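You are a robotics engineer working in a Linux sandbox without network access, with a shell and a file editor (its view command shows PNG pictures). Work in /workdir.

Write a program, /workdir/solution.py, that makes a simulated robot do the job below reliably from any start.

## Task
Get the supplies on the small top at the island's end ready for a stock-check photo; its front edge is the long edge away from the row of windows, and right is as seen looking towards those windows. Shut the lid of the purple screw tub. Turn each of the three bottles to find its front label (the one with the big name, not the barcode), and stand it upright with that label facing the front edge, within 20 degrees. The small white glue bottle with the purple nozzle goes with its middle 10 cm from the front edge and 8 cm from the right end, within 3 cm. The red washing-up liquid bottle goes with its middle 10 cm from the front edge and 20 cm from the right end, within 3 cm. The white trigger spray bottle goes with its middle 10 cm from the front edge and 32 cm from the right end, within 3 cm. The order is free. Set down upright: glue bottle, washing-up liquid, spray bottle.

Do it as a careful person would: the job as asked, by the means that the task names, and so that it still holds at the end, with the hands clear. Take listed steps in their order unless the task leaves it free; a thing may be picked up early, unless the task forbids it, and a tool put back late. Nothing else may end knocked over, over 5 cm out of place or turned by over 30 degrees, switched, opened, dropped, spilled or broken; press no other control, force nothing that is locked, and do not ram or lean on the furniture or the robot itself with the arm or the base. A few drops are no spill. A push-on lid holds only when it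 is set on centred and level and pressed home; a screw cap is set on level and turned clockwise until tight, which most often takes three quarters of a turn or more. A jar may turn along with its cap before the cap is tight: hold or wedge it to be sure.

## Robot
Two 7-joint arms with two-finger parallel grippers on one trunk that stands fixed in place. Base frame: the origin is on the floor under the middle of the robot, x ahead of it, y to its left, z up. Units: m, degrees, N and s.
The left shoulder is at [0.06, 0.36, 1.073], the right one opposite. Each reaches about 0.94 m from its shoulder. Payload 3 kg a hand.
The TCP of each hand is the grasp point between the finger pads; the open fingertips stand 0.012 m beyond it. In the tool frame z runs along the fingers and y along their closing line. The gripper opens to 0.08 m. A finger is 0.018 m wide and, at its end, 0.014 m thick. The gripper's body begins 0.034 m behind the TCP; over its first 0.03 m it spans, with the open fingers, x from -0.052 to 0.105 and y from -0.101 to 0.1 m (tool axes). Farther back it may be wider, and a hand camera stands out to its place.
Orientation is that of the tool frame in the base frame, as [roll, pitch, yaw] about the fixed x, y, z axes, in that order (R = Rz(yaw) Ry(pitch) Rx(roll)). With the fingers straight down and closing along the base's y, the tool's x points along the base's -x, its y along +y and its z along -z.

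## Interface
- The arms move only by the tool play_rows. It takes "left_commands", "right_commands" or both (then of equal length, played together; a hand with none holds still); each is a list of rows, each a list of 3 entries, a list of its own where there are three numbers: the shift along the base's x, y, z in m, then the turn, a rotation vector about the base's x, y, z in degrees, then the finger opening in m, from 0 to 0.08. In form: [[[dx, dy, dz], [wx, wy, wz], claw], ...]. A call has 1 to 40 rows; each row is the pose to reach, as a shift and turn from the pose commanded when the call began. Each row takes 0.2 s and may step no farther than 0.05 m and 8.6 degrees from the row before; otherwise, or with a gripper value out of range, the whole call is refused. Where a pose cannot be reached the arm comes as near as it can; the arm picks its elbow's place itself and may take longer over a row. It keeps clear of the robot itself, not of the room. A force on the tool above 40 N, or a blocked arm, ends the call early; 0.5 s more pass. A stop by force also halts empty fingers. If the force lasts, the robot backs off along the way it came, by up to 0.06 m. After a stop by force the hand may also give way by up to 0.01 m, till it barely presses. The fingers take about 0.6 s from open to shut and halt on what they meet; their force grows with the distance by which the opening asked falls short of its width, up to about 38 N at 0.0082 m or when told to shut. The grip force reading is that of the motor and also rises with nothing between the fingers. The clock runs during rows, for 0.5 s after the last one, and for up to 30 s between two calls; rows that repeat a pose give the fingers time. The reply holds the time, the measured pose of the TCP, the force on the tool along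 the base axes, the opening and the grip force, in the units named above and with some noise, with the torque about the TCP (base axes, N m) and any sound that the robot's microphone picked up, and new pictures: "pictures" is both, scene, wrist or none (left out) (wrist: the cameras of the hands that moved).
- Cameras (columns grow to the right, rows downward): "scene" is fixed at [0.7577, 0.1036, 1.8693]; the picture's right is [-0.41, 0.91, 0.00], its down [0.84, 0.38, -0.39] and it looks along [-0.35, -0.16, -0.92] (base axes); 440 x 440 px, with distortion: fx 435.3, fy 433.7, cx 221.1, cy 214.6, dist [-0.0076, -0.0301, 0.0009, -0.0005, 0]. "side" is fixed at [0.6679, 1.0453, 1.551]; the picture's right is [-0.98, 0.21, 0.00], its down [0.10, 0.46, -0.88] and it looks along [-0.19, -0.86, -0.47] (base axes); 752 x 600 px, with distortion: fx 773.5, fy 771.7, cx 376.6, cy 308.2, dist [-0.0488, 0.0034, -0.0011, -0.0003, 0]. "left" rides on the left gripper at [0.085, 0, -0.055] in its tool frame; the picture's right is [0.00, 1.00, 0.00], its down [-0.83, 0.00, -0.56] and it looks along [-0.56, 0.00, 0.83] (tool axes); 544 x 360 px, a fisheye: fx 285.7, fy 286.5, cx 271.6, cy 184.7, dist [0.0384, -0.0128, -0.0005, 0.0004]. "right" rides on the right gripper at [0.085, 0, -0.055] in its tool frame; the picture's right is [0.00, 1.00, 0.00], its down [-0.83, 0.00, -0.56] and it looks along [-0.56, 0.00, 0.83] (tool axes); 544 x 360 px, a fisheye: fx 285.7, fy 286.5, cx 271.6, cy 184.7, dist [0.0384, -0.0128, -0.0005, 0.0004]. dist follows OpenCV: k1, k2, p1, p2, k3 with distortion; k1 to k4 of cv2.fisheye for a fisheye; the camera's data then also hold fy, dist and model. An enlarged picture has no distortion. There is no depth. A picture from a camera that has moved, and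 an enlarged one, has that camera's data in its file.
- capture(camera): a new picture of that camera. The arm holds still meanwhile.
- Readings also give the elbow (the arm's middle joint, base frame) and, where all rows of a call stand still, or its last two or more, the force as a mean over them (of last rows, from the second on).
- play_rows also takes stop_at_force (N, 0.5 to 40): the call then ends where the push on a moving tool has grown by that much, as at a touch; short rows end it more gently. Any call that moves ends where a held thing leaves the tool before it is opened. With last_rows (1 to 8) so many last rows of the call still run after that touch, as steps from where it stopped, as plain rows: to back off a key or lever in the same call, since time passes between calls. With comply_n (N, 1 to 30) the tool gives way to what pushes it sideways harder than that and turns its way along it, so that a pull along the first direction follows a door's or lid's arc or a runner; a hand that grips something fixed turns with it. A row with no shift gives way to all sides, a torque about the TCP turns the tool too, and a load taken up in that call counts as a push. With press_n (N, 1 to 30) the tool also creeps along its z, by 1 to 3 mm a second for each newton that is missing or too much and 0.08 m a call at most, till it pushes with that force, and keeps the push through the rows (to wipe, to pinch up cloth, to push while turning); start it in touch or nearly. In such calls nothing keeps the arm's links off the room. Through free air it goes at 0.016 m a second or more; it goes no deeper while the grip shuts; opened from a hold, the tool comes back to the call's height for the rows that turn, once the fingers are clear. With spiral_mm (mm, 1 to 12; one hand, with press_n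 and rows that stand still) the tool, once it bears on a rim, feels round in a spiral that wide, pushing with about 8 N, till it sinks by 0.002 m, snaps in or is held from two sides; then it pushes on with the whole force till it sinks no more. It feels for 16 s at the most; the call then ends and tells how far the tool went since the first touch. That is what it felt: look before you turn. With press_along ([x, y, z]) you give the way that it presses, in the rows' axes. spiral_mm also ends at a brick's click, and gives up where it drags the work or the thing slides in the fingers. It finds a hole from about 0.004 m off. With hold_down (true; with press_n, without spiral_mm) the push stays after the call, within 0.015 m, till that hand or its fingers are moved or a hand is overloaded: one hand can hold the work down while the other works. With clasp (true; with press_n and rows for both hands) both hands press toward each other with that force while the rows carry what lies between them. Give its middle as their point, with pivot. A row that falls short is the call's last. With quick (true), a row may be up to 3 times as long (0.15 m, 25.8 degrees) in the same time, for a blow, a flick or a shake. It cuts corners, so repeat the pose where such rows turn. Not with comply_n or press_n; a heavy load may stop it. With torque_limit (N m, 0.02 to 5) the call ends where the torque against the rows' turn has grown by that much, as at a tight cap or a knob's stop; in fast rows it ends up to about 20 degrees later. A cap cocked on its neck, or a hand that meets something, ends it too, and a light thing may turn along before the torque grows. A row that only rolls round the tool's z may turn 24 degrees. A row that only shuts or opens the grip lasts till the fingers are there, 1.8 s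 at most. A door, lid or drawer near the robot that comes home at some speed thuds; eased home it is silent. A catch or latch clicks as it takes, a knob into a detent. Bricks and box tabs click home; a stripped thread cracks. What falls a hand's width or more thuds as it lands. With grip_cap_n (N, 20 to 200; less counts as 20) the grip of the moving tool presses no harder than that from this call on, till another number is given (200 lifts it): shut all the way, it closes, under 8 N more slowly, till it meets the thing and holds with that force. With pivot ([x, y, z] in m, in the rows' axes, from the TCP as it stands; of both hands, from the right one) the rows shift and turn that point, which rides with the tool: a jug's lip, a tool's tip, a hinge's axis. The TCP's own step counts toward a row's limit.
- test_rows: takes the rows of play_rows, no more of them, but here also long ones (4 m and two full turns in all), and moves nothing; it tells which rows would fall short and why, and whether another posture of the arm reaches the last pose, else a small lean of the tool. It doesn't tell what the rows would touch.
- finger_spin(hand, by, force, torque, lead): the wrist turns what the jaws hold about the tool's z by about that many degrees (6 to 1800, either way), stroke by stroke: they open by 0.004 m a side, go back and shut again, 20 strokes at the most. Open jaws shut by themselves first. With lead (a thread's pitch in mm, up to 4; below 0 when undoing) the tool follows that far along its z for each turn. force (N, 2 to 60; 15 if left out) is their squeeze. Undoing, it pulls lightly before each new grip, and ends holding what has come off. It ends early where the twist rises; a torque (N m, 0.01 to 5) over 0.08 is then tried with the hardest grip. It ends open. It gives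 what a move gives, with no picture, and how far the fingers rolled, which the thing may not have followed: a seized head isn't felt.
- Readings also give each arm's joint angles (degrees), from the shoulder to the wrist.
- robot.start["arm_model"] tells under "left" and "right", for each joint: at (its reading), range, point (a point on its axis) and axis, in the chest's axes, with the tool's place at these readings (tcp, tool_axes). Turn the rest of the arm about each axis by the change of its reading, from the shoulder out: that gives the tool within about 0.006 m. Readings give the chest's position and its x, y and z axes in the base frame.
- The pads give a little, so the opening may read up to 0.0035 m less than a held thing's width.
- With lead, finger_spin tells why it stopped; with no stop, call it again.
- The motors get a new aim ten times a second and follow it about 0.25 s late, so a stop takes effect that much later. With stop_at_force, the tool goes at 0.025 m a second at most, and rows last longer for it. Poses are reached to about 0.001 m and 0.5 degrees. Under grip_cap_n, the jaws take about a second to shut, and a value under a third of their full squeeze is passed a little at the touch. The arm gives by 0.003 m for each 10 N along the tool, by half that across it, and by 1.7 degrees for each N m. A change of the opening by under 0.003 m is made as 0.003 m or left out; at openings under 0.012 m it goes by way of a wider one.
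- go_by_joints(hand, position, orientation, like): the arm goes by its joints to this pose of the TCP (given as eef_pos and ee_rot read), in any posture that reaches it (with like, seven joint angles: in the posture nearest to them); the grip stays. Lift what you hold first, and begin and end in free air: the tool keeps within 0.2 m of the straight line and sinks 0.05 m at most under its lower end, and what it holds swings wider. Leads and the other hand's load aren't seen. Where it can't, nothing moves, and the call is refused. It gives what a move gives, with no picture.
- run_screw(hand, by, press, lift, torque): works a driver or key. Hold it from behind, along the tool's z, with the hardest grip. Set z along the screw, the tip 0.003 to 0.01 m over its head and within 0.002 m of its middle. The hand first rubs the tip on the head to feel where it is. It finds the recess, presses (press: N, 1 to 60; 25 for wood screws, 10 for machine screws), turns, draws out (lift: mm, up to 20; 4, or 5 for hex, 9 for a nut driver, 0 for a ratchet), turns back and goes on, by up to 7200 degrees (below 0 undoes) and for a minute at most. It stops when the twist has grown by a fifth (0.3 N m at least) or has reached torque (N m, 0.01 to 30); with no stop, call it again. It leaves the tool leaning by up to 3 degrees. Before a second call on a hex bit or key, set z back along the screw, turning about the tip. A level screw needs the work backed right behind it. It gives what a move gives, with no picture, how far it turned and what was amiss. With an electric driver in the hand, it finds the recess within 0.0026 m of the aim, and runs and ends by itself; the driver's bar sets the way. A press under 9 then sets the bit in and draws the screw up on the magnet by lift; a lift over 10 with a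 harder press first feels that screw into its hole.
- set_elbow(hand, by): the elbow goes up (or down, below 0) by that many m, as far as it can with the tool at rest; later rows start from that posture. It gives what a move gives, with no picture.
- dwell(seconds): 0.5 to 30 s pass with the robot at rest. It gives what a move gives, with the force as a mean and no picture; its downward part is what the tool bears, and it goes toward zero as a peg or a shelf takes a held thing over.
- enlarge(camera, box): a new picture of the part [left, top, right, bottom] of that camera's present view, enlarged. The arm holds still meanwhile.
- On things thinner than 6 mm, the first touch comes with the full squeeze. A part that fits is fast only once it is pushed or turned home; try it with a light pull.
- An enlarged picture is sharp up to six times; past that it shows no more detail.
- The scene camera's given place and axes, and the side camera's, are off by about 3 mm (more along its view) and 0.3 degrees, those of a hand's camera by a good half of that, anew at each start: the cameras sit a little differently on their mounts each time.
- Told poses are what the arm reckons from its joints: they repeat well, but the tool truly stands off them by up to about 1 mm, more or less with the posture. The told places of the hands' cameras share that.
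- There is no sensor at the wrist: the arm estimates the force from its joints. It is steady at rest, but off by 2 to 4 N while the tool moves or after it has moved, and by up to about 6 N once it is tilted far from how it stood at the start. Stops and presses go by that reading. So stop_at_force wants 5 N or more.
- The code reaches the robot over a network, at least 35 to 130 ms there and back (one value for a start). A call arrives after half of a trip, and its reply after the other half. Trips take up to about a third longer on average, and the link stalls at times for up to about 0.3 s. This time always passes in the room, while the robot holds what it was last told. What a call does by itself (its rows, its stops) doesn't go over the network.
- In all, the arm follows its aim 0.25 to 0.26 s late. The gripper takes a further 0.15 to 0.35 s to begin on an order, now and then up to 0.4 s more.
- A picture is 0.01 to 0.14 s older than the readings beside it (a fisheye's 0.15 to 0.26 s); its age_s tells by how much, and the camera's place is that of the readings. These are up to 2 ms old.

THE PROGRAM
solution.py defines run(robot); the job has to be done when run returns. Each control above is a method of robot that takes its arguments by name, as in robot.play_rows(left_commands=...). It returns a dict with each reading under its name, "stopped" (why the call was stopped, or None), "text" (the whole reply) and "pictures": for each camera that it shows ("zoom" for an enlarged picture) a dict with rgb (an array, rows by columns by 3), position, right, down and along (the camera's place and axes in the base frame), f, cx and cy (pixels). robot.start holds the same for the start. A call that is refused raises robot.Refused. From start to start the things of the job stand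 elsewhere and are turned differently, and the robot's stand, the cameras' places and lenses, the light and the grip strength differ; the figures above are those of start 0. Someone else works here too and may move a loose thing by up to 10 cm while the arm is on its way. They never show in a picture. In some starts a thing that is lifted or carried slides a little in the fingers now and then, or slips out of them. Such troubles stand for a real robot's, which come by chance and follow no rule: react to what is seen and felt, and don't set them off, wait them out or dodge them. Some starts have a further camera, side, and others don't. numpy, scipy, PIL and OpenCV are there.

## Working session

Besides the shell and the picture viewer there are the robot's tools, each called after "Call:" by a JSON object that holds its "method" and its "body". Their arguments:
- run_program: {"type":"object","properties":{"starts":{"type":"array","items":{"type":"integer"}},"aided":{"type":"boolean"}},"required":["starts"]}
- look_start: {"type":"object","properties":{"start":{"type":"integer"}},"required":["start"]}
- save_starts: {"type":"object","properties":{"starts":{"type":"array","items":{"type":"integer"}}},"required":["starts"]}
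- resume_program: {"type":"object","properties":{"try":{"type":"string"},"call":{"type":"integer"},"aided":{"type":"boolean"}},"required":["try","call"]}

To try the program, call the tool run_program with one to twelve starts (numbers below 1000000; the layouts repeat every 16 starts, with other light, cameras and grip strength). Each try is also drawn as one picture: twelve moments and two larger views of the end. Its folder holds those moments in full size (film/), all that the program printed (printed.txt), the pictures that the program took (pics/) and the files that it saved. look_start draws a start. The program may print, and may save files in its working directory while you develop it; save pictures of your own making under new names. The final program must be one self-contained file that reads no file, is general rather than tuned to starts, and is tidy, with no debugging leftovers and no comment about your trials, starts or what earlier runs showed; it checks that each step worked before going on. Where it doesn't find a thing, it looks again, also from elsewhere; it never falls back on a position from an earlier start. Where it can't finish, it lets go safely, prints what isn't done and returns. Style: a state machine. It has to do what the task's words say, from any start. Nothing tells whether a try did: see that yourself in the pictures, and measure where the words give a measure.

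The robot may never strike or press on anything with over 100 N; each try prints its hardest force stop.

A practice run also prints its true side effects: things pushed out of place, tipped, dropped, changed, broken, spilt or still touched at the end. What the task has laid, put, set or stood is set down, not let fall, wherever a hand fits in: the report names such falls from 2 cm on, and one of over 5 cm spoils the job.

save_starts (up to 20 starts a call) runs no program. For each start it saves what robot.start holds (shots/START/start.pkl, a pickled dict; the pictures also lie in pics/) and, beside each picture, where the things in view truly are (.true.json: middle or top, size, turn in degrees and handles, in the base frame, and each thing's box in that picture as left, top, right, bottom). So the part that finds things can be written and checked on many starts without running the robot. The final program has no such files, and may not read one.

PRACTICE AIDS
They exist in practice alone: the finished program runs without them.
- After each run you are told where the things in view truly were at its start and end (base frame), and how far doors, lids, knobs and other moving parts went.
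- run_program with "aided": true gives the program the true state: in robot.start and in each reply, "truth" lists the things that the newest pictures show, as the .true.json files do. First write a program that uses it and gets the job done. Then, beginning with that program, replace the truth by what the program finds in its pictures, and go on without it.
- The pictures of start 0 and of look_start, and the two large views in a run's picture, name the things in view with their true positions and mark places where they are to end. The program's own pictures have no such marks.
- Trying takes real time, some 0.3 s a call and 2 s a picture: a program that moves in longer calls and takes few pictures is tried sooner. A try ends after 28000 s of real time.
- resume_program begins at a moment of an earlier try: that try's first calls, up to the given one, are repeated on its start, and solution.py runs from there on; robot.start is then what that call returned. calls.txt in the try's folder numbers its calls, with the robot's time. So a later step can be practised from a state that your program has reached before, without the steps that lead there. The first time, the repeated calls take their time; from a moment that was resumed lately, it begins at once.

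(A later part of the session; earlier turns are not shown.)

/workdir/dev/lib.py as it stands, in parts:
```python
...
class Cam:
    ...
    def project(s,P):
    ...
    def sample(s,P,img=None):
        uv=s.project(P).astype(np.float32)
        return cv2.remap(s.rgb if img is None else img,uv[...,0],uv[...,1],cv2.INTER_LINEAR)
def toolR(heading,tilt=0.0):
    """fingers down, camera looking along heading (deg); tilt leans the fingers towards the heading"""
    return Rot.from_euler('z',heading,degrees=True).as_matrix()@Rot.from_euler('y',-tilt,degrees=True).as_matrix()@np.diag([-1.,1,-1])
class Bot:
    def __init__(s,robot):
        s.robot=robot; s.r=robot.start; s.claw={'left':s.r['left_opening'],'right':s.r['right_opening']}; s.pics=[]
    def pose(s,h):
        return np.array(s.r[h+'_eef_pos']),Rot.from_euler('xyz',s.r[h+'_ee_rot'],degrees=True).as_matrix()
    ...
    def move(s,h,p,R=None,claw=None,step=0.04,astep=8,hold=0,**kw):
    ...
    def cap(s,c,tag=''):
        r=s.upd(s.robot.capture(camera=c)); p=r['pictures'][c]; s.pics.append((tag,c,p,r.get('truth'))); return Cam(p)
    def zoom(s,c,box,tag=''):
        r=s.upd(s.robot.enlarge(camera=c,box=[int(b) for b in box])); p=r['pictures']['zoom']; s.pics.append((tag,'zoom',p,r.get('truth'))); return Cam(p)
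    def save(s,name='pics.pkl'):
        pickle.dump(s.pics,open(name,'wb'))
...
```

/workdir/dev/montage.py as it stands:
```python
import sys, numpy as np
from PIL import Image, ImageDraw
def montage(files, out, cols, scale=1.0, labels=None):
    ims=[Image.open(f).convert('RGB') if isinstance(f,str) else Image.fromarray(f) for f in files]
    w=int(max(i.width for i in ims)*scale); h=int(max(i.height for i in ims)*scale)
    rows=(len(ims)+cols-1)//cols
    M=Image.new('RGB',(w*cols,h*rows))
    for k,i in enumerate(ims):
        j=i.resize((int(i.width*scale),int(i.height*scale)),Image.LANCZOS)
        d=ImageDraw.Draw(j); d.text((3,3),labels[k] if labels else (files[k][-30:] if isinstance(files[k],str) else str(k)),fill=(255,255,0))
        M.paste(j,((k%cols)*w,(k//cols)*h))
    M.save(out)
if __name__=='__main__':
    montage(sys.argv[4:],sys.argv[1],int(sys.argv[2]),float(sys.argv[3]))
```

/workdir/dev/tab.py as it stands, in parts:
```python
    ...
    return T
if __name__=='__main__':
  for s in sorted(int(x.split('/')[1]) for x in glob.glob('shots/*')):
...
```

Call:
{"method": "run_program", "body": {"starts": [1,3,4,7,12,13,14,15], "aided": true}}

```text
start 1: the program ran to its end; ended at 7 s after 12 calls; force stops 0; side effects: none; picture: runs/004_start1/film.png
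truly, at the start (base frame, m): screw tub lid middle [0.716, 0.164, 0.987], turned to 105.0 degrees (shut 0.0, open 115.0); glue bottle middle [0.498, -0.211, 0.957], turned -54.0 degrees; island return top top [0.554, -0.068, 0.87], turned -135.0 degrees; washing-up liquid middle [0.582, -0.139, 0.982], turned 65.0 degrees; spray bottle middle [0.669, -0.065, 1.005], turned -15.0 degrees; spray bottle trigger middle [0.633, -0.056, 1.095], turned to -0.0 degrees (shut 0.0, open 20.0); screw tub middle [0.674, 0.122, 0.905], turned -135.0 degrees
truly, at the end (base frame, m): screw tub lid middle [0.716, 0.164, 0.987], turned to 105.0 degrees (shut 0.0, open 115.0); glue bottle middle [0.498, -0.211, 0.957], turned -54.0 degrees; island return top top [0.554, -0.068, 0.87], turned -135.0 degrees; washing-up liquid middle [0.582, -0.139, 0.982], turned 65.0 degrees; spray bottle middle [0.669, -0.065, 1.005], turned -15.0 degrees
truly, parts that move: screw tub lid turns from 0 (shut) to 115 (open) degrees: 105 at the start, 105 to 105 on the way, 105 at the end; spray bottle trigger turns from 0 (shut) to 20 (open) degrees: -0 at the start, -0 to -0 on the way, -0 at the end
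move left [0.35 0.62 1.35] err [-0.001   0.0001  0.0003] 0.2 q [-4.9, -28.2, -24.6, 101.9, -11.5, 103.9, -29.8] F [-1.7, -0.2, 0.5] op 0.08 0.0 
move right [ 0.35 -0.55  1.35] err [-0.0004 -0.0006 -0.0004] 0.1 q [-2.0, -34.3, -18.8, 107.5, -10.8, 105.2, -20.5] F [-0.1, -0.3, -0.9] op 0.08 0.1

start 3: the program ran to its end; ended at 7 s after 12 calls; force stops 0; side effects: none; picture: runs/004_start3/film.png
truly, at the start (base frame, m): screw tub lid middle [0.742, 0.161, 0.987], turned to 105.0 degrees (shut 0.0, open 115.0); glue bottle middle [0.484, -0.218, 0.957], turned -61.0 degrees; island return top top [0.59, -0.033, 0.87], turned -135.0 degrees; washing-up liquid middle [0.593, -0.129, 0.982], turned 174.0 degrees; spray bottle middle [0.705, -0.042, 1.005], turned -15.0 degrees; spray bottle trigger middle [0.67, -0.033, 1.095], turned to -0.0 degrees (shut 0.0, open 20.0); screw tub middle [0.701, 0.12, 0.905], turned -135.0 degrees
truly, at the end (base frame, m): screw tub lid middle [0.742, 0.161, 0.987], turned to 105.0 degrees (shut 0.0, open 115.0); glue bottle middle [0.484, -0.218, 0.957], turned -61.0 degrees; island return top top [0.59, -0.033, 0.87], turned -135.0 degrees; washing-up liquid middle [0.593, -0.129, 0.982], turned 174.0 degrees; spray bottle middle [0.705, -0.042, 1.005], turned -15.0 degrees
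truly, parts that move: screw tub lid turns from 0 (shut) to 115 (open) degrees: 105 at the start, 105 to 105 on the way, 105 at the end; spray bottle trigger turns from 0 (shut) to 20 (open) degrees: -0 at the start, -0 to -0 on the way, -0 at the end
move left [0.35 0.62 1.35] err [-0.0002  0.0003 -0.0001] 0.1 q [-9.2, -27.4, -22.0, 102.1, -10.1, 103.3, -31.3] F [-0.1, -0.9, 1.4] op 0.08 0.0 
move right [ 0.35 -0.55  1.35] err [-0.001   0.0001 -0.0007] 0.1 q [-6.8, -33.7, -16.0, 107.8, -9.0, 104.6, -22.6] F [0.7, 1.0, -3.1] op 0.08 0.1

start 4: the program crashed; ended at 0 s after 1 calls; force stops 0; side effects: none; picture: runs/004_start4/film.png
truly, at the start (base frame, m): screw tub lid middle [0.719, 0.168, 0.987], turned to 105.0 degrees (shut 0.0, open 115.0); glue bottle middle [0.435, -0.292, 0.957], turned 50.0 degrees; island return top top [0.554, -0.068, 0.87], turned -135.0 degrees; washing-up liquid middle [0.578, -0.163, 0.982], turned -104.0 degrees; spray bottle middle [0.7, -0.023, 1.005], turned -15.0 degrees; spray bottle trigger middle [0.665, -0.014, 1.095], turned to -0.0 degrees (shut 0.0, open 20.0); screw tub middle [0.677, 0.126, 0.905], turned -135.0 degrees
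truly, at the end (base frame, m): screw tub lid middle [0.719, 0.168, 0.987], turned to 105.0 degrees (shut 0.0, open 115.0); glue bottle middle [0.435, -0.292, 0.957], turned 50.0 degrees; island return top top [0.554, -0.068, 0.87], turned -135.0 degrees; washing-up liquid middle [0.578, -0.163, 0.982], turned -104.0 degrees; spray bottle middle [0.7, -0.023, 1.005], turned -15.0 degrees; spray bottle trigger middle [0.665, -0.014, 1.095], turned to -0.0 degrees (shut 0.0, open 20.0); screw tub middle [0.677, 0.126, 0.905], turned -135.0 degrees
truly, parts that move: screw tub lid turns from 0 (shut) to 115 (open) degrees: 105 at the start, 105 to 105 on the way, 105 at the end; spray bottle trigger turns from 0 (shut) to 20 (open) degrees: -0 at the start, -0 to -0 on the way, -0 at the end
Traceback (most recent call last):
  File "solution.py", line 71, in run
    b.move('left',[0.35,0.62,1.35]); b.move('right',[0.35,-0.55,1.35])
    ~~~~~~^^^^^^^^^^^^^^^^^^^^^^^^^
  File "solution.py", line 55, in move
    r=s.upd(s.robot.play_rows(**{h+'_commands':rows},**kw))
            ~~~~~~~~~~~~~~~~~^^^^^^^^^^^^^^^^^^^^^^^^^^^^^
Refused: 0.0801 is not a number from 0 to 0.08

start 7: the program ran to its end; ended at 7 s after 12 calls; force stops 0; side effects: none; picture: runs/004_start7/film.png
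truly, at the start (base frame, m): screw tub lid middle [0.703, 0.201, 0.987], turned to 105.0 degrees (shut 0.0, open 115.0); glue bottle middle [0.443, -0.238, 0.957], turned 53.0 degrees; island return top top [0.59, -0.032, 0.87], turned -135.0 degrees; washing-up liquid middle [0.557, -0.142, 0.982], turned 60.0 degrees; spray bottle middle [0.704, -0.004, 1.005], turned -15.0 degrees; spray bottle trigger middle [0.669, 0.005, 1.095], turned to -0.0 degrees (shut 0.0, open 20.0); screw tub middle [0.661, 0.159, 0.905], turned -135.0 degrees
truly, at the end (base frame, m): screw tub lid middle [0.703, 0.201, 0.987], turned to 105.0 degrees (shut 0.0, open 115.0); glue bottle middle [0.443, -0.238, 0.957], turned 53.0 degrees; island return top top [0.59, -0.032, 0.87], turned -135.0 degrees; washing-up liquid middle [0.557, -0.142, 0.982], turned 60.0 degrees; spray bottle middle [0.704, -0.004, 1.005], turned -15.0 degrees
truly, parts that move: screw tub lid turns from 0 (shut) to 115 (open) degrees: 105 at the start, 105 to 105 on the way, 105 at the end; spray bottle trigger turns from 0 (shut) to 20 (open) degrees: -0 at the start, -0 to -0 on the way, -0 at the end
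move left [0.35 0.62 1.35] err [-0.0006  0.0001  0.0008] 0.1 q [-6.0, -28.0, -23.9, 101.9, -11.1, 103.8, -30.2] F [-0.7, -0.5, -1.2] op 0.08 0.1 
move right [ 0.35 -0.55  1.35] err [-0.0011 -0.0005 -0.0003] 0.2 q [-7.7, -33.5, -15.5, 107.7, -8.7, 104.6, -23.0] F [0.9, -0.3, -0.4] op 0.08 0.0

start 12: the program crashed; ended at 0 s after 1 calls; force stops 0; side effects: none; picture: runs/004_start12/film.png
truly, at the start (base frame, m): screw tub lid middle [0.757, 0.205, 0.987], turned to 105.0 degrees (shut 0.0, open 115.0); glue bottle middle [0.461, -0.256, 0.957], turned -47.0 degrees; island return top top [0.59, -0.033, 0.87], turned -135.0 degrees; washing-up liquid middle [0.539, -0.173, 0.982], turned -5.0 degrees; spray bottle middle [0.715, -0.015, 1.005], turned -15.0 degrees; spray bottle trigger middle [0.679, -0.005, 1.095], turned to -0.0 degrees (shut 0.0, open 20.0); screw tub middle [0.715, 0.163, 0.905], turned -135.0 degrees
truly, at the end (base frame, m): screw tub lid middle [0.757, 0.205, 0.987], turned to 105.0 degrees (shut 0.0, open 115.0); glue bottle middle [0.461, -0.256, 0.957], turned -47.0 degrees; island return top top [0.59, -0.033, 0.87], turned -135.0 degrees; washing-up liquid middle [0.539, -0.173, 0.982], turned -5.0 degrees; spray bottle middle [0.715, -0.015, 1.005], turned -15.0 degrees; spray bottle trigger middle [0.679, -0.005, 1.095], turned to -0.0 degrees (shut 0.0, open 20.0); screw tub middle [0.715, 0.163, 0.905], turned -135.0 degrees
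truly, parts that move: screw tub lid turns from 0 (shut) to 115 (open) degrees: 105 at the start, 105 to 105 on the way, 105 at the end; spray bottle trigger turns from 0 (shut) to 20 (open) degrees: -0 at the start, -0 to -0 on the way, -0 at the end
Traceback (most recent call last):
  File "solution.py", line 71, in run
    b.move('left',[0.35,0.62,1.35]); b.move('right',[0.35,-0.55,1.35])
    ~~~~~~^^^^^^^^^^^^^^^^^^^^^^^^^
  File "solution.py", line 55, in move
    r=s.upd(s.robot.play_rows(**{h+'_commands':rows},**kw))
            ~~~~~~~~~~~~~~~~~^^^^^^^^^^^^^^^^^^^^^^^^^^^^^
Refused: 0.0801 is not a number from 0 to 0.08

start 13: the program ran to its end; ended at 8 s after 12 calls; force stops 0; side effects: none; picture: runs/004_start13/film.png
truly, at the start (base frame, m): screw tub lid middle [0.744, 0.192, 0.987], turned to 105.0 degrees (shut 0.0, open 115.0); glue bottle middle [0.503, -0.248, 0.957], turned -29.0 degrees; island return top top [0.59, -0.032, 0.87], turned -135.0 degrees; washing-up liquid middle [0.652, -0.056, 0.982], turned -88.0 degrees; spray bottle middle [0.759, 0.002, 1.005], turned -15.0 degrees; spray bottle trigger middle [0.724, 0.011, 1.095], turned to -0.0 degrees (shut 0.0, open 20.0); screw tub middle [0.702, 0.151, 0.905], turned -135.0 degrees
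truly, at the end (base frame, m): screw tub lid middle [0.744, 0.192, 0.987], turned to 105.0 degrees (shut 0.0, open 115.0); glue bottle middle [0.503, -0.248, 0.957], turned -29.0 degrees; island return top top [0.59, -0.032, 0.87], turned -135.0 degrees; washing-up liquid middle [0.652, -0.056, 0.982], turned -88.0 degrees; spray bottle middle [0.759, 0.002, 1.005], turned -15.0 degrees
truly, parts that move: screw tub lid turns from 0 (shut) to 115 (open) degrees: 105 at the start, 105 to 105 on the way, 105 at the end; spray bottle trigger turns from 0 (shut) to 20 (open) degrees: -0 at the start, -0 to -0 on the way, -0 at the end
move left [0.35 0.62 1.35] err [ 0.0001  0.     -0.0004] 0.2 q [-4.6, -28.2, -24.8, 101.9, -11.6, 103.8, -29.6] F [0.4, -0.2, 0.0] op 0.08 0.1 
move right [ 0.35 -0.55  1.35] err [ 0.0006  0.0008 -0.0006] 0.0 q [-1.4, -34.3, -18.9, 107.5, -10.9, 105.2, -20.3] F [1.3, -0.5, -0.8] op 0.08 0.1

start 14: the program crashed; ended at 0 s after 1 calls; force stops 0; side effects: none; picture: runs/004_start14/film.png
truly, at the start (base frame, m): screw tub lid middle [0.7, 0.149, 0.987], turned to 105.0 degrees (shut 0.0, open 115.0); glue bottle middle [0.458, -0.271, 0.957], turned -60.0 degrees; island return top top [0.519, -0.103, 0.87], turned -135.0 degrees; washing-up liquid middle [0.595, -0.169, 0.982], turned 85.0 degrees; spray bottle middle [0.676, -0.037, 1.005], turned -15.0 degrees; spray bottle trigger middle [0.641, -0.028, 1.095], turned to -0.0 degrees (shut 0.0, open 20.0); screw tub middle [0.658, 0.107, 0.905], turned -135.0 degrees
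truly, at the end (base frame, m): screw tub lid middle [0.7, 0.149, 0.987], turned to 105.0 degrees (shut 0.0, open 115.0); glue bottle middle [0.458, -0.271, 0.957], turned -60.0 degrees; island return top top [0.519, -0.103, 0.87], turned -135.0 degrees; washing-up liquid middle [0.595, -0.169, 0.982], turned 85.0 degrees; spray bottle middle [0.676, -0.037, 1.005], turned -15.0 degrees; spray bottle trigger middle [0.641, -0.028, 1.095], turned to -0.0 degrees (shut 0.0, open 20.0); screw tub middle [0.658, 0.107, 0.905], turned -135.0 degrees
truly, parts that move: screw tub lid turns from 0 (shut) to 115 (open) degrees: 105 at the start, 105 to 105 on the way, 105 at the end; spray bottle trigger turns from 0 (shut) to 20 (open) degrees: -0 at the start, -0 to -0 on the way, -0 at the end
Traceback (most recent call last):
  File "solution.py", line 71, in run
    b.move('left',[0.35,0.62,1.35]); b.move('right',[0.35,-0.55,1.35])
    ~~~~~~^^^^^^^^^^^^^^^^^^^^^^^^^
  File "solution.py", line 55, in move
    r=s.upd(s.robot.play_rows(**{h+'_commands':rows},**kw))
            ~~~~~~~~~~~~~~~~~^^^^^^^^^^^^^^^^^^^^^^^^^^^^^
Refused: 0.0801 is not a number from 0 to 0.08

start 15: the program ran to its end; ended at 7 s after 12 calls; force stops 0; side effects: none; picture: runs/004_start15/film.png
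truly, at the start (base frame, m): screw tub lid middle [0.768, 0.146, 0.987], turned to 105.0 degrees (shut 0.0, open 115.0); glue bottle middle [0.52, -0.239, 0.957], turned -48.0 degrees; island return top top [0.59, -0.103, 0.87], turned -135.0 degrees; washing-up liquid middle [0.677, -0.109, 0.982], turned 147.0 degrees; spray bottle middle [0.81, 0.015, 1.005], turned -15.0 degrees; spray bottle trigger middle [0.775, 0.025, 1.095], turned to -0.0 degrees (shut 0.0, open 20.0); screw tub middle [0.726, 0.104, 0.905], turned -135.0 degrees
truly, at the end (base frame, m): screw tub lid middle [0.768, 0.146, 0.987], turned to 105.0 degrees (shut 0.0, open 115.0); glue bottle middle [0.52, -0.239, 0.957], turned -48.0 degrees; island return top top [0.59, -0.103, 0.87], turned -135.0 degrees; washing-up liquid middle [0.677, -0.109, 0.982], turned 147.0 degrees; spray bottle middle [0.81, 0.015, 1.005], turned -15.0 degrees
truly, parts that move: screw tub lid turns from 0 (shut) to 115 (open) degrees: 105 at the start, 105 to 105 on the way, 105 at the end; spray bottle trigger turns from 0 (shut) to 20 (open) degrees: -0 at the start, -0 to -0 on the way, -0 at the end
move left [0.35 0.62 1.35] err [ 0.     -0.0001  0.0004] 0.1 q [-1.6, -28.8, -26.6, 101.7, -12.7, 104.2, -28.5] F [-0.4, -0.6, -3.0] op 0.08 0.1 
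move right [ 0.35 -0.55  1.35] err [-0.0001 -0.0001  0.0002] 0.1 q [-5.9, -33.7, -16.6, 107.5, -9.3, 104.8, -22.3] F [0.5, -1.1, 0.0] op 0.08 0.0 
441 is not a number from 0 to 440
```

```bash
cd /workdir; sed -i "s/s.claw={'left':s.r\['left_opening'\],'right':s.r\['right_opening'\]}/s.claw={h:min(0.08,s.r[h+'_opening']) for h in ('left','right')}/" dev/lib.py
cat > dev/rect.py <<'E'
import sys,glob; sys.path.insert(0,'dev')
from lib import *; from montage import montage
def views(n):
    out=[]
    for f in sorted(glob.glob('runs/004_*/pics.pkl')):
        T,pics=pickle.load(open(f,'rb'))
        for tag,cn,p,_ in pics:
            if tag==n:
                c=Cam(p); t=T[n]; d=c.pos-np.array(t['centre'])
                az=(np.degrees(np.arctan2(d[1],d[0]))-t['yaw']+180)%360-180; el=np.degrees(np.arctan2(d[2],np.hypot(d[0],d[1])))
                out.append((f,c,t,az,el))
    return out
def rect(c,t,axis_deg,W,H,off=0,s=3000):
    a=np.radians(t['yaw']+axis_deg); e=np.array([np.cos(a),np.sin(a),0]); nrm=np.array([e[1],-e[0],0])
    xs=(np.arange(int(W*s))+.5)/s-W/2; zs=H-(np.arange(int((H+0.01)*s))+.5)/s
    P=np.array([*t['centre'][:2],0.87])+off*nrm+xs[None,:,None]*e+zs[:,None,None]*np.array([0,0,1.])
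    im=c.sample(P).copy()
    for z in np.arange(0,H,0.01):
        y=int((H-z)*s); cv2.line(im,(0,y),(14,y),(0,255,0),1); cv2.putText(im,str(int(round(z*100))),(15,y+4),0,0.35,(0,255,0))
        for x in np.arange(-int(W*50),int(W*50)+1)*0.01: cv2.circle(im,(int((x+W/2)*s),y),1,(0,255,0) if abs(x)>1e-6 else (0,0,255),-1)
    return im
if __name__=='__main__':
    for n in ['glue bottle','washing-up liquid','spray bottle','screw tub']:
        print(n,[(v[0][9:-9],round(v[3]),round(v[4])) for v in views(n)])
    for n,W,H,k in [('glue bottle',0.1,0.185,'g'),('washing-up liquid',0.11,0.235,'w'),('spray bottle',0.15,0.28,'s')]:
        V=[v for v in views(n) if v[4]<28]
        montage([rect(c,t,az+90,W,H) for f,c,t,az,el in V],f'view/r_{k}.png',len(V),1.0,[f'az{az:.0f} el{el:.0f}' for f,c,t,az,el in V])
E
python3 dev/rect.py
```

```text
glue bottle [('start1', 23, 22), ('start1', 101, 65), ('start13', 8, 25), ('start13', 106, 62), ('start15', 134, 17), ('start15', -63, 45), ('start3', -60, 22), ('start3', 112, 63), ('start7', -64, 22), ('start7', -30, 65)]
washing-up liquid [('start1', -102, 22), ('start1', -15, 70), ('start13', 54, 25), ('start13', -174, 73), ('start15', -51, 17), ('start15', 95, 36), ('start3', 62, 17), ('start3', -117, 70), ('start7', -80, 23), ('start7', -42, 70)]
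spray bottle [('start1', -28, 21), ('start1', 70, 77), ('start13', -26, 25), ('start13', 139, 73), ('start15', 122, 18), ('start3', -112, 14), ('start3', 86, 77), ('start7', -20, 23), ('start7', 13, 77)]
screw tub [('start1', 85, 23), ('start1', 123, 83), ('start13', 90, 27), ('start13', -82, 83), ('start15', -122, 28), ('start15', 20, 33), ('start3', 14, 17), ('start3', 151, 86), ('start7', 92, 25), ('start7', 106, 75)]
```

View /workdir/view/r_g.png

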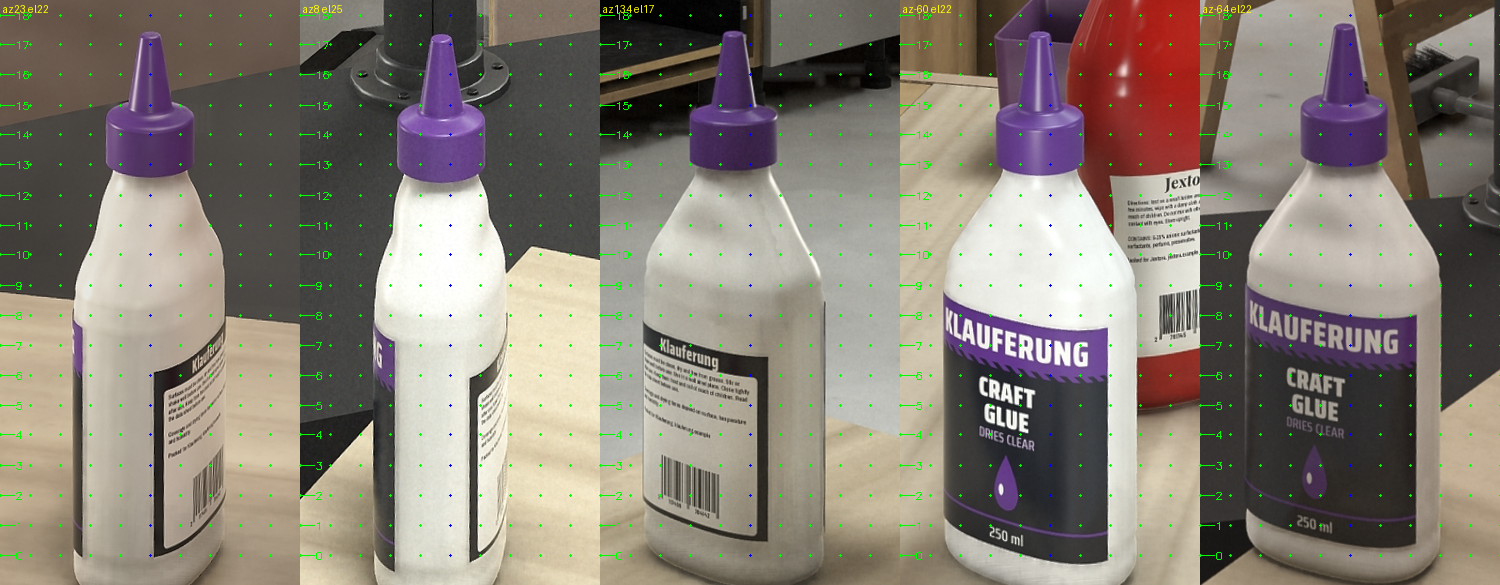

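View /workdir/view/r_w.png

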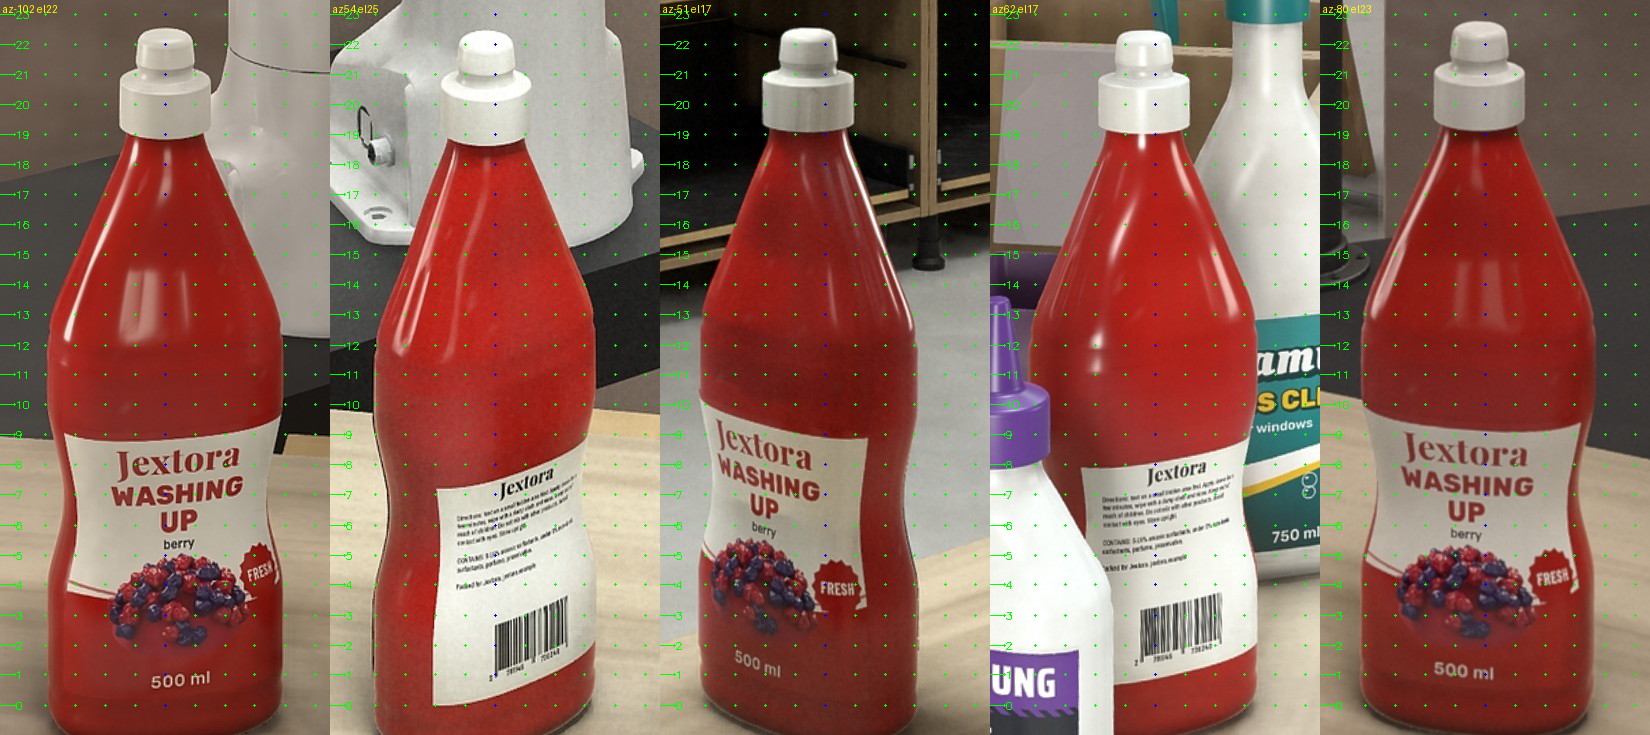

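View /workdir/view/r_s.png

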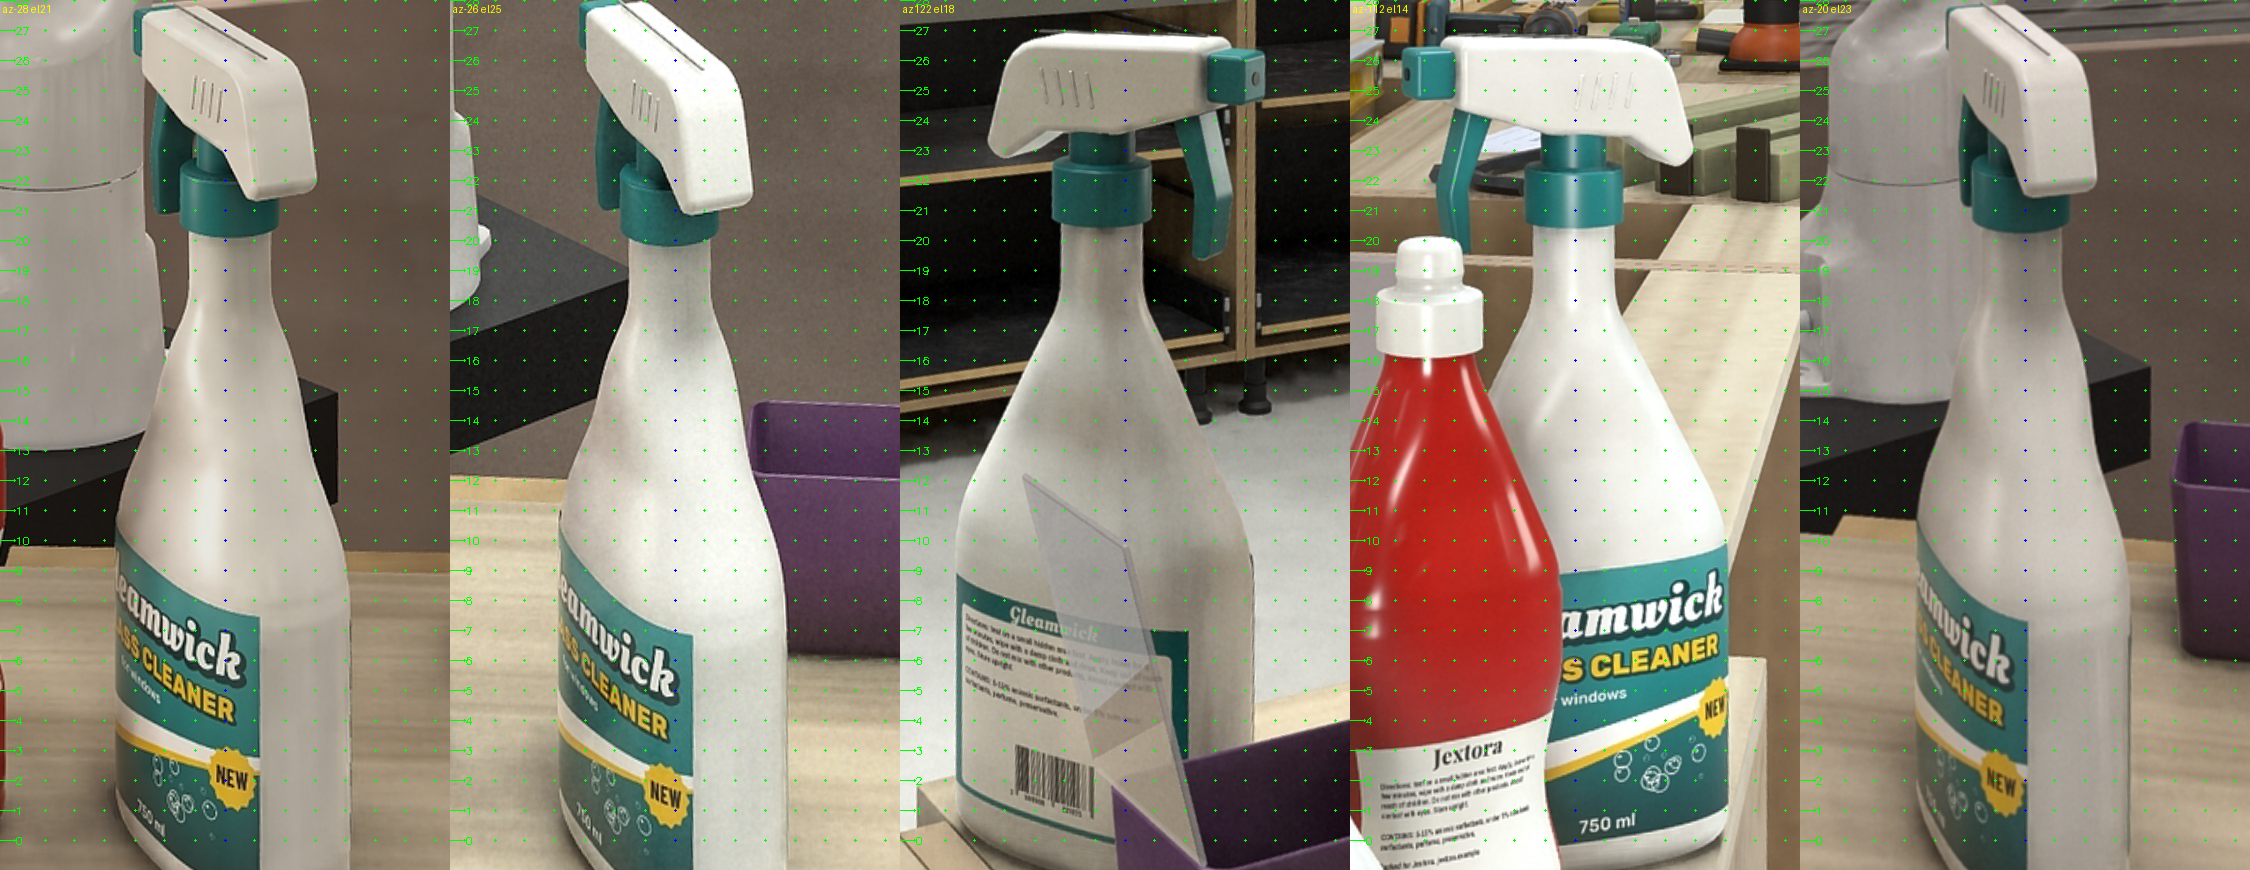

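```bash
cd /workdir
cat > dev/e3.py <<'E'
def run(robot):
    b=Bot(robot)
    T={t['name']:t for t in robot.start['truth']}
    b.move('right',[0.35,-0.55,1.35])
    sc=Cam(robot.start['pictures']['side'])
    p=np.array([0.5,0.15,1.2]); d=p-sc.pos; az=np.degrees(np.arctan2(d[1],d[0])); H=[]
    for hd in [az+180-90,az+180]:
        hd=(hd+180)%360-180
        b.move('left',p,toolR(hd),0.03); uv=sc.project(p+[0,0,0.08]); r=0.17*sc.f/np.linalg.norm(d)
        r=min(r,uv[1]); c=b.zoom('side',[uv[0]-r,uv[1]-r,uv[0]+r,uv[1]+r],'hand'); H.append((b.pose('left'),b.pics[-1][2]))
    pickle.dump(H,open('hand.pkl','wb'))
    lid=T['screw tub lid']; yaw=T['screw tub']['yaw']; u=np.array([np.cos(np.radians(yaw)),np.sin(np.radians(yaw)),0]); Z=np.array([0,0,1.])
    pv=np.array(lid['pivot']); R=toolR(yaw+180)
    tip=lambda du,dz: pv+du*u+(dz+0.012)*Z
    b.move('left',tip(-0.05,0.2),R,0.0); b.cap('left'); b.move('left',tip(-0.05,0.07))
    def z():
        uv=sc.project(pv+0.04*Z+0.03*u); r=0.13*sc.f/np.linalg.norm(pv-sc.pos); b.zoom('side',[uv[0]-r,uv[1]-r,uv[0]+r,uv[1]+r])
    def st():
        t={t['name']:t for t in b.r['truth']}; print('   lid',t.get('screw tub lid',{}).get('now'),t.get('screw tub',{}).get('centre'),[ (k,v) for k,v in b.r.items() if 'sound' in k or 'heard' in k])
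    for du,dz in [(-0.02,0.07),(0,0.07),(0.02,0.068),(0.04,0.058),(0.058,0.04),(0.07,0.02),(0.075,0.008)]:
        b.move('left',tip(du,dz),step=0.01); st()
        if du in (0,0.04,0.075): z()
    b.move('left',tip(0.075,-0.015),step=0.002,stop_at_force=10); st(); z(); print(b.r['text'][-300:])
    b.move('left',tip(0.075,-0.015),step=0.002,stop_at_force=15); st()
    b.move('left',tip(0.075,0.15)); st(); z(); b.cap('left')
    b.save()
E
cat dev/lib.py dev/e3.py > solution.py
```

```text
(no output)
```

Call:
{"method": "run_program", "body": {"starts": [4], "aided": true}}

```text
start 4: the program ran to its end; ended at 29 s after 24 calls; force stops 0; side effects: none; picture: runs/005_start4/film.png
truly, at the start (base frame, m): screw tub lid middle [0.719, 0.168, 0.987], turned to 105.0 degrees (shut 0.0, open 115.0); glue bottle middle [0.435, -0.292, 0.957], turned 50.0 degrees; island return top top [0.554, -0.068, 0.87], turned -135.0 degrees; washing-up liquid middle [0.578, -0.163, 0.982], turned -104.0 degrees; spray bottle middle [0.7, -0.023, 1.005], turned -15.0 degrees; spray bottle trigger middle [0.665, -0.014, 1.095], turned to -0.0 degrees (shut 0.0, open 20.0); screw tub middle [0.677, 0.126, 0.905], turned -135.0 degrees
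truly, at the end (base frame, m): screw tub lid middle [0.678, 0.126, 0.942], turned to -0.0 degrees (shut 0.0, open 115.0); glue bottle middle [0.435, -0.292, 0.957], turned 50.0 degrees; island return top top [0.554, -0.068, 0.87], turned -135.0 degrees; washing-up liquid middle [0.578, -0.163, 0.982], turned -104.0 degrees; spray bottle middle [0.7, -0.023, 1.005], turned -15.0 degrees; spray bottle trigger middle [0.665, -0.014, 1.095], turned to -0.0 degrees (shut 0.0, open 20.0); screw tub middle [0.678, 0.126, 0.905], turned -135.0 degrees
truly, parts that move: screw tub lid turns from 0 (shut) to 115 (open) degrees: 105 at the start, -0 to 105 on the way, -0 at the end; spray bottle trigger turns from 0 (shut) to 20 (open) degrees: -0 at the start, -0 to -0 on the way, -0 at the end
1.5] op 0.0297 0.1 
move left [0.746 0.194 1.154] err [ 0.     -0.0005  0.0004] 0.5 q [12.0, 30.4, 2.3, 63.2, -0.9, 86.7, 58.8] F [-3.1, -1.5, -2.2] op 0.0 17.3 
move left [0.746 0.194 1.024] err [-0.0001  0.0003  0.0002] 0.2 q [11.9, 30.8, 2.0, 81.7, -0.9, 67.7, 58.6] F [0.1, -1.5, -0.2] op 0.0 17.4 
move left [0.725 0.173 1.024] err [-0.0001 -0.0003 -0.0004] 0.0 q [13.6, 27.7, 2.5, 86.7, -1.1, 65.8, 60.9] F [1.5, -2.0, 1.5] op 0.0 17.4 
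   lid 95.8 [0.677, 0.126, 0.905] []
move left [0.711 0.159 1.024] err [ 0.0002 -0.0002 -0.0004] 0.1 q [14.7, 25.9, 2.9, 89.6, -1.2, 64.8, 62.4] F [1.2, 0.5, -0.1] op 0.0 17.0 
   lid 81.9 [0.677, 0.126, 0.905] []
move left [0.697 0.145 1.022] err [-0.0001  0.0005  0.0004] 0.1 q [15.7, 24.1, 3.3, 92.5, -1.3, 63.6, 63.9] F [0.3, -1.2, -2.4] op 0.0 16.9 
   lid 66.7 [0.677, 0.126, 0.905] []
move left [0.683 0.131 1.012] err [ 0.0003 -0.0001  0.0004] 0.0 q [16.9, 23.1, 3.8, 95.5, -1.5, 61.6, 65.7] F [0.6, -1.6, -0.6] op 0.0 17.7 
   lid 49.5 [0.677, 0.126, 0.905] []
move left [0.67  0.118 0.994] err [-0.0006 -0.0007 -0.0001] 0.0 q [18.0, 22.9, 4.2, 98.8, -1.6, 58.6, 67.3] F [-0.1, 0.3, -1.2] op 0.0 17.3 
   lid 29.7 [0.677, 0.126, 0.905] []
move left [0.662 0.11  0.974] err [ 0.0003  0.0003 -0.0001] 0.1 q [18.7, 23.5, 4.4, 101.1, -1.8, 55.8, 68.2] F [0.9, -0.1, 0.6] op 0.0 17.4 
   lid 13.3 [0.677, 0.126, 0.905] []
move left [0.658 0.106 0.962] err [ 0.     -0.0002 -0.0001] 0.1 q [19.0, 24.0, 4.4, 102.1, -1.9, 54.2, 68.8] F [0.8, -0.2, -0.6] op 0.0 17.2 
   lid 4.5 [0.677, 0.126, 0.905] []
move left [0.658 0.106 0.939] err [0.0001 0.0002 0.0181] 0.0 q [19.0, 24.4, 4.4, 102.3, -1.9, 53.6, 68.7] F [-0.6, 0.6, -0.3] op 0.0 16.9 stopped in row 6 (left hand): the force on the tool changed by as much as was asked; the commanded pose now lies on the row's line, as far along as the tool got
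   lid -0.0 [0.678, 0.126, 0.905] [('heard', 'click')]
2.60 times; it has an f, cx and cy of its own
move left [0.658 0.106 0.939] err [ 0.0007 -0.0001  0.016 ] 0.4 q [19.1, 24.4, 4.3, 102.7, -2.0, 52.8, 68.8] F [0.2, -0.7, 0.4] op 0.0 17.1 stopped in row 8 (left hand): the force on the tool changed by as much as was asked; the commanded pose now lies on the row's line, as far along as the tool got
   lid -0.0 [0.678, 0.126, 0.905] [('heard', 'click')]
move left [0.658 0.106 1.104] err [-0.001   0.0006  0.0001] 0.2 q [19.0, 16.7, 4.5, 91.4, -1.2, 71.9, 68.3] F [-0.2, -2.3, -2.2] op 0.0 17.2 
   lid -0.0 [0.678, 0.126, 0.905] [('heard', 'click')]
```

```bash
cd /workdir; cat > dev/hand.py <<'E'
import sys; sys.path.insert(0,'dev')
from lib import *; from montage import montage
H=pickle.load(open('runs/005_start4/hand.pkl','rb')); ims=[]; s=2000
for k,((p,R),pic) in enumerate(H):
    c=Cam(pic); xs=np.arange(-0.16,0.16,1/s); zs=np.arange(-0.24,0.03,1/s)
    P=p+xs[None,:,None]*R[:,k]+zs[:,None,None]*R[:,2]; im=c.sample(P).copy()
    for z in np.arange(-0.24,0.03,0.02):
        cv2.putText(im,str(round(z*100)),(0,int((z+.24)*s)+4),0,0.4,(0,255,0))
        for x in np.arange(-0.16,0.16,0.02): cv2.circle(im,(int((x+.16)*s),int((z+.24)*s)),1,(0,255,0) if abs(x)>1e-6 else (255,0,0),-1)
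    ims.append(im)
montage(ims,'view/a.png',2)
E
python3 dev/hand.py; ls runs/005_start4/pics | grep png | tr '\n' ' '; python3 dev/montage.py view/b.png 4 0.65 $(ls runs/005_start4/pics/*.png | tail -7)
```

```text
000_left.png 000_right.png 000_scene.png 000_side.png 004_zoom.png 006_zoom.png 009_left.png 013_zoom.png 017_zoom.png 021_zoom.png 024_zoom.png 027_zoom.png 028_left.png 
```

View /workdir/view/a.png

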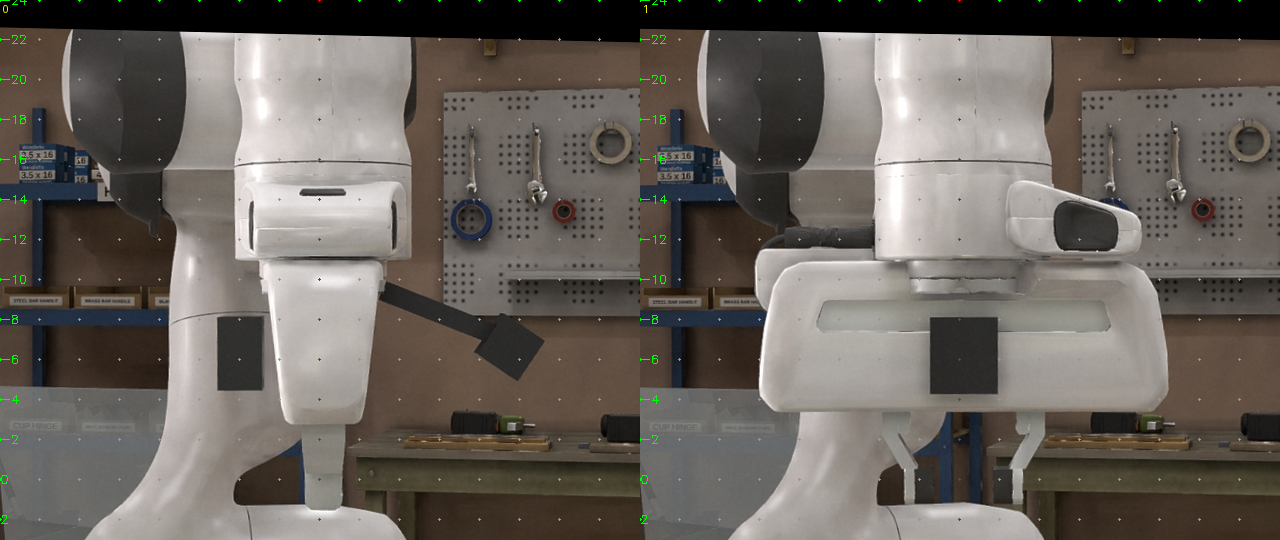

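View /workdir/view/b.png

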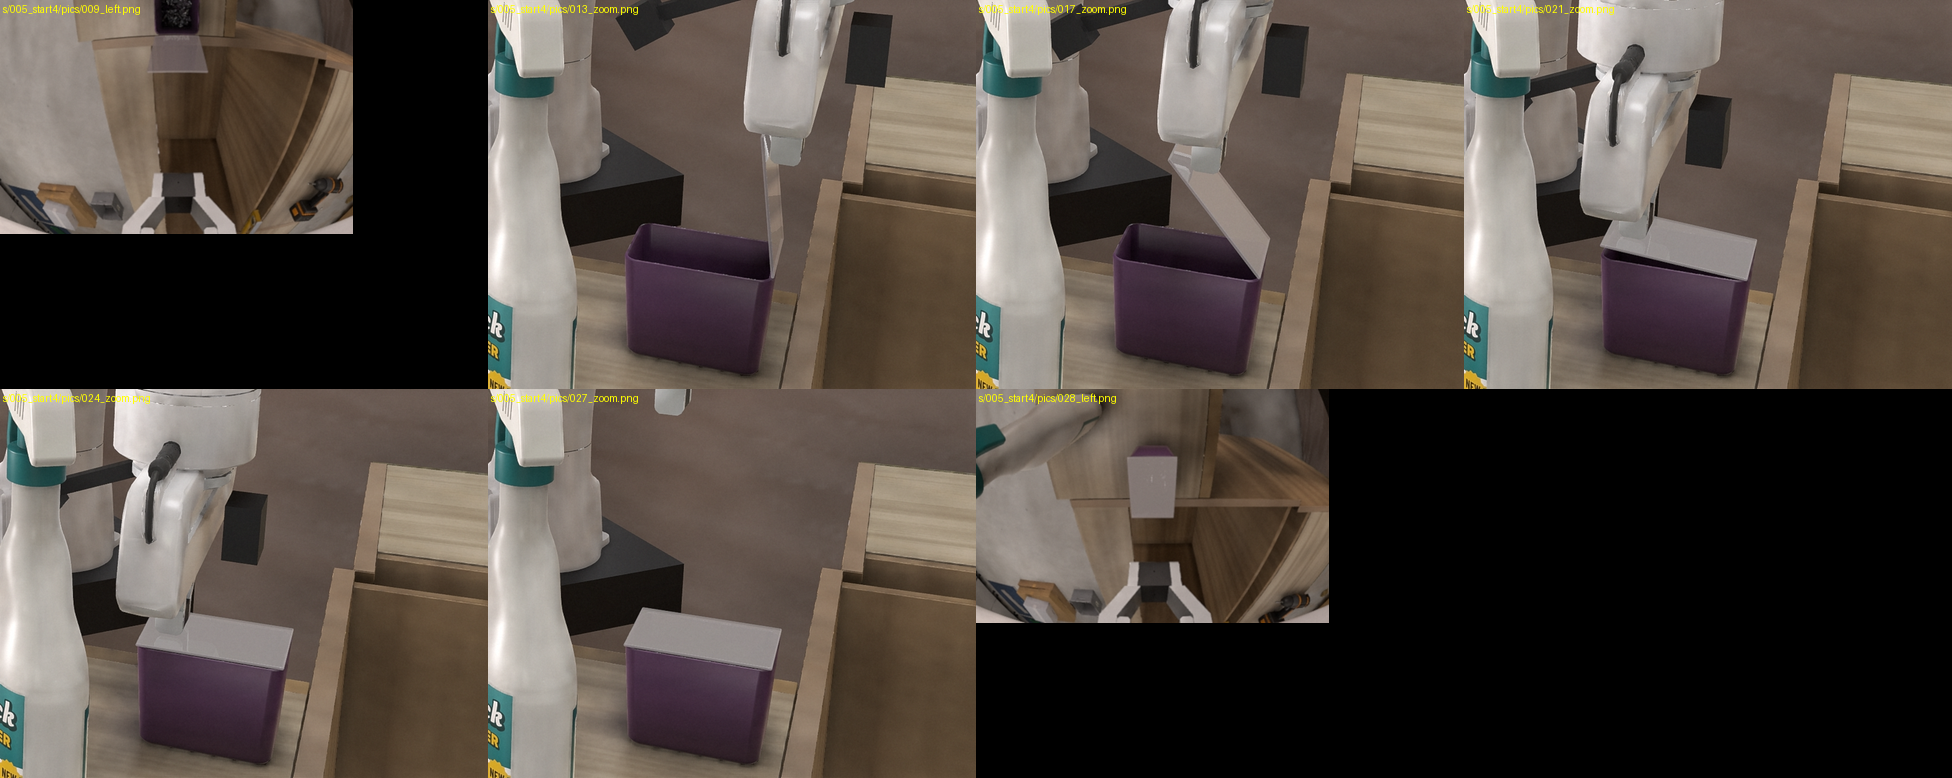

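```bash
cd /workdir
cat > dev/ortho.py <<'E'
import sys,glob; sys.path.insert(0,'dev')
from lib import *; from montage import montage; from tab import things
def ortho(c,top,s=1100):
    a=np.radians(top['yaw']); u=np.array([np.cos(a),np.sin(a),0]); v=np.array([-u[1],u[0],0])
    us=np.arange(-0.40,0.40,1/s); vs=np.arange(0.22,-0.22,-1/s)
    im=c.sample(np.array(top['top'])+us[None,:,None]*u+vs[:,None,None]*v).copy()
    for x in np.arange(-0.4,0.4,0.02):
        for y in np.arange(-0.22,0.22,0.02): cv2.circle(im,(int(round((x+.4)*s)),int(round((.22-y)*s))),1,(0,255,0) if abs(round(x*10)-x*10)+abs(round(y*10)-y*10)>1e-3 else (255,0,0),-1)
    return im
ims=[]
for s in [1,3,13,7]:
    T,pics=pickle.load(open(f'runs/004_start{s}/pics.pkl','rb'))
    ims.append(ortho(Cam([p for t,cn,p,_ in pics if cn=='scene'][0]),T['island return top']))
montage(ims,'view/a.png',2)
E
python3 dev/ortho.py
```

```text
(no output)
```

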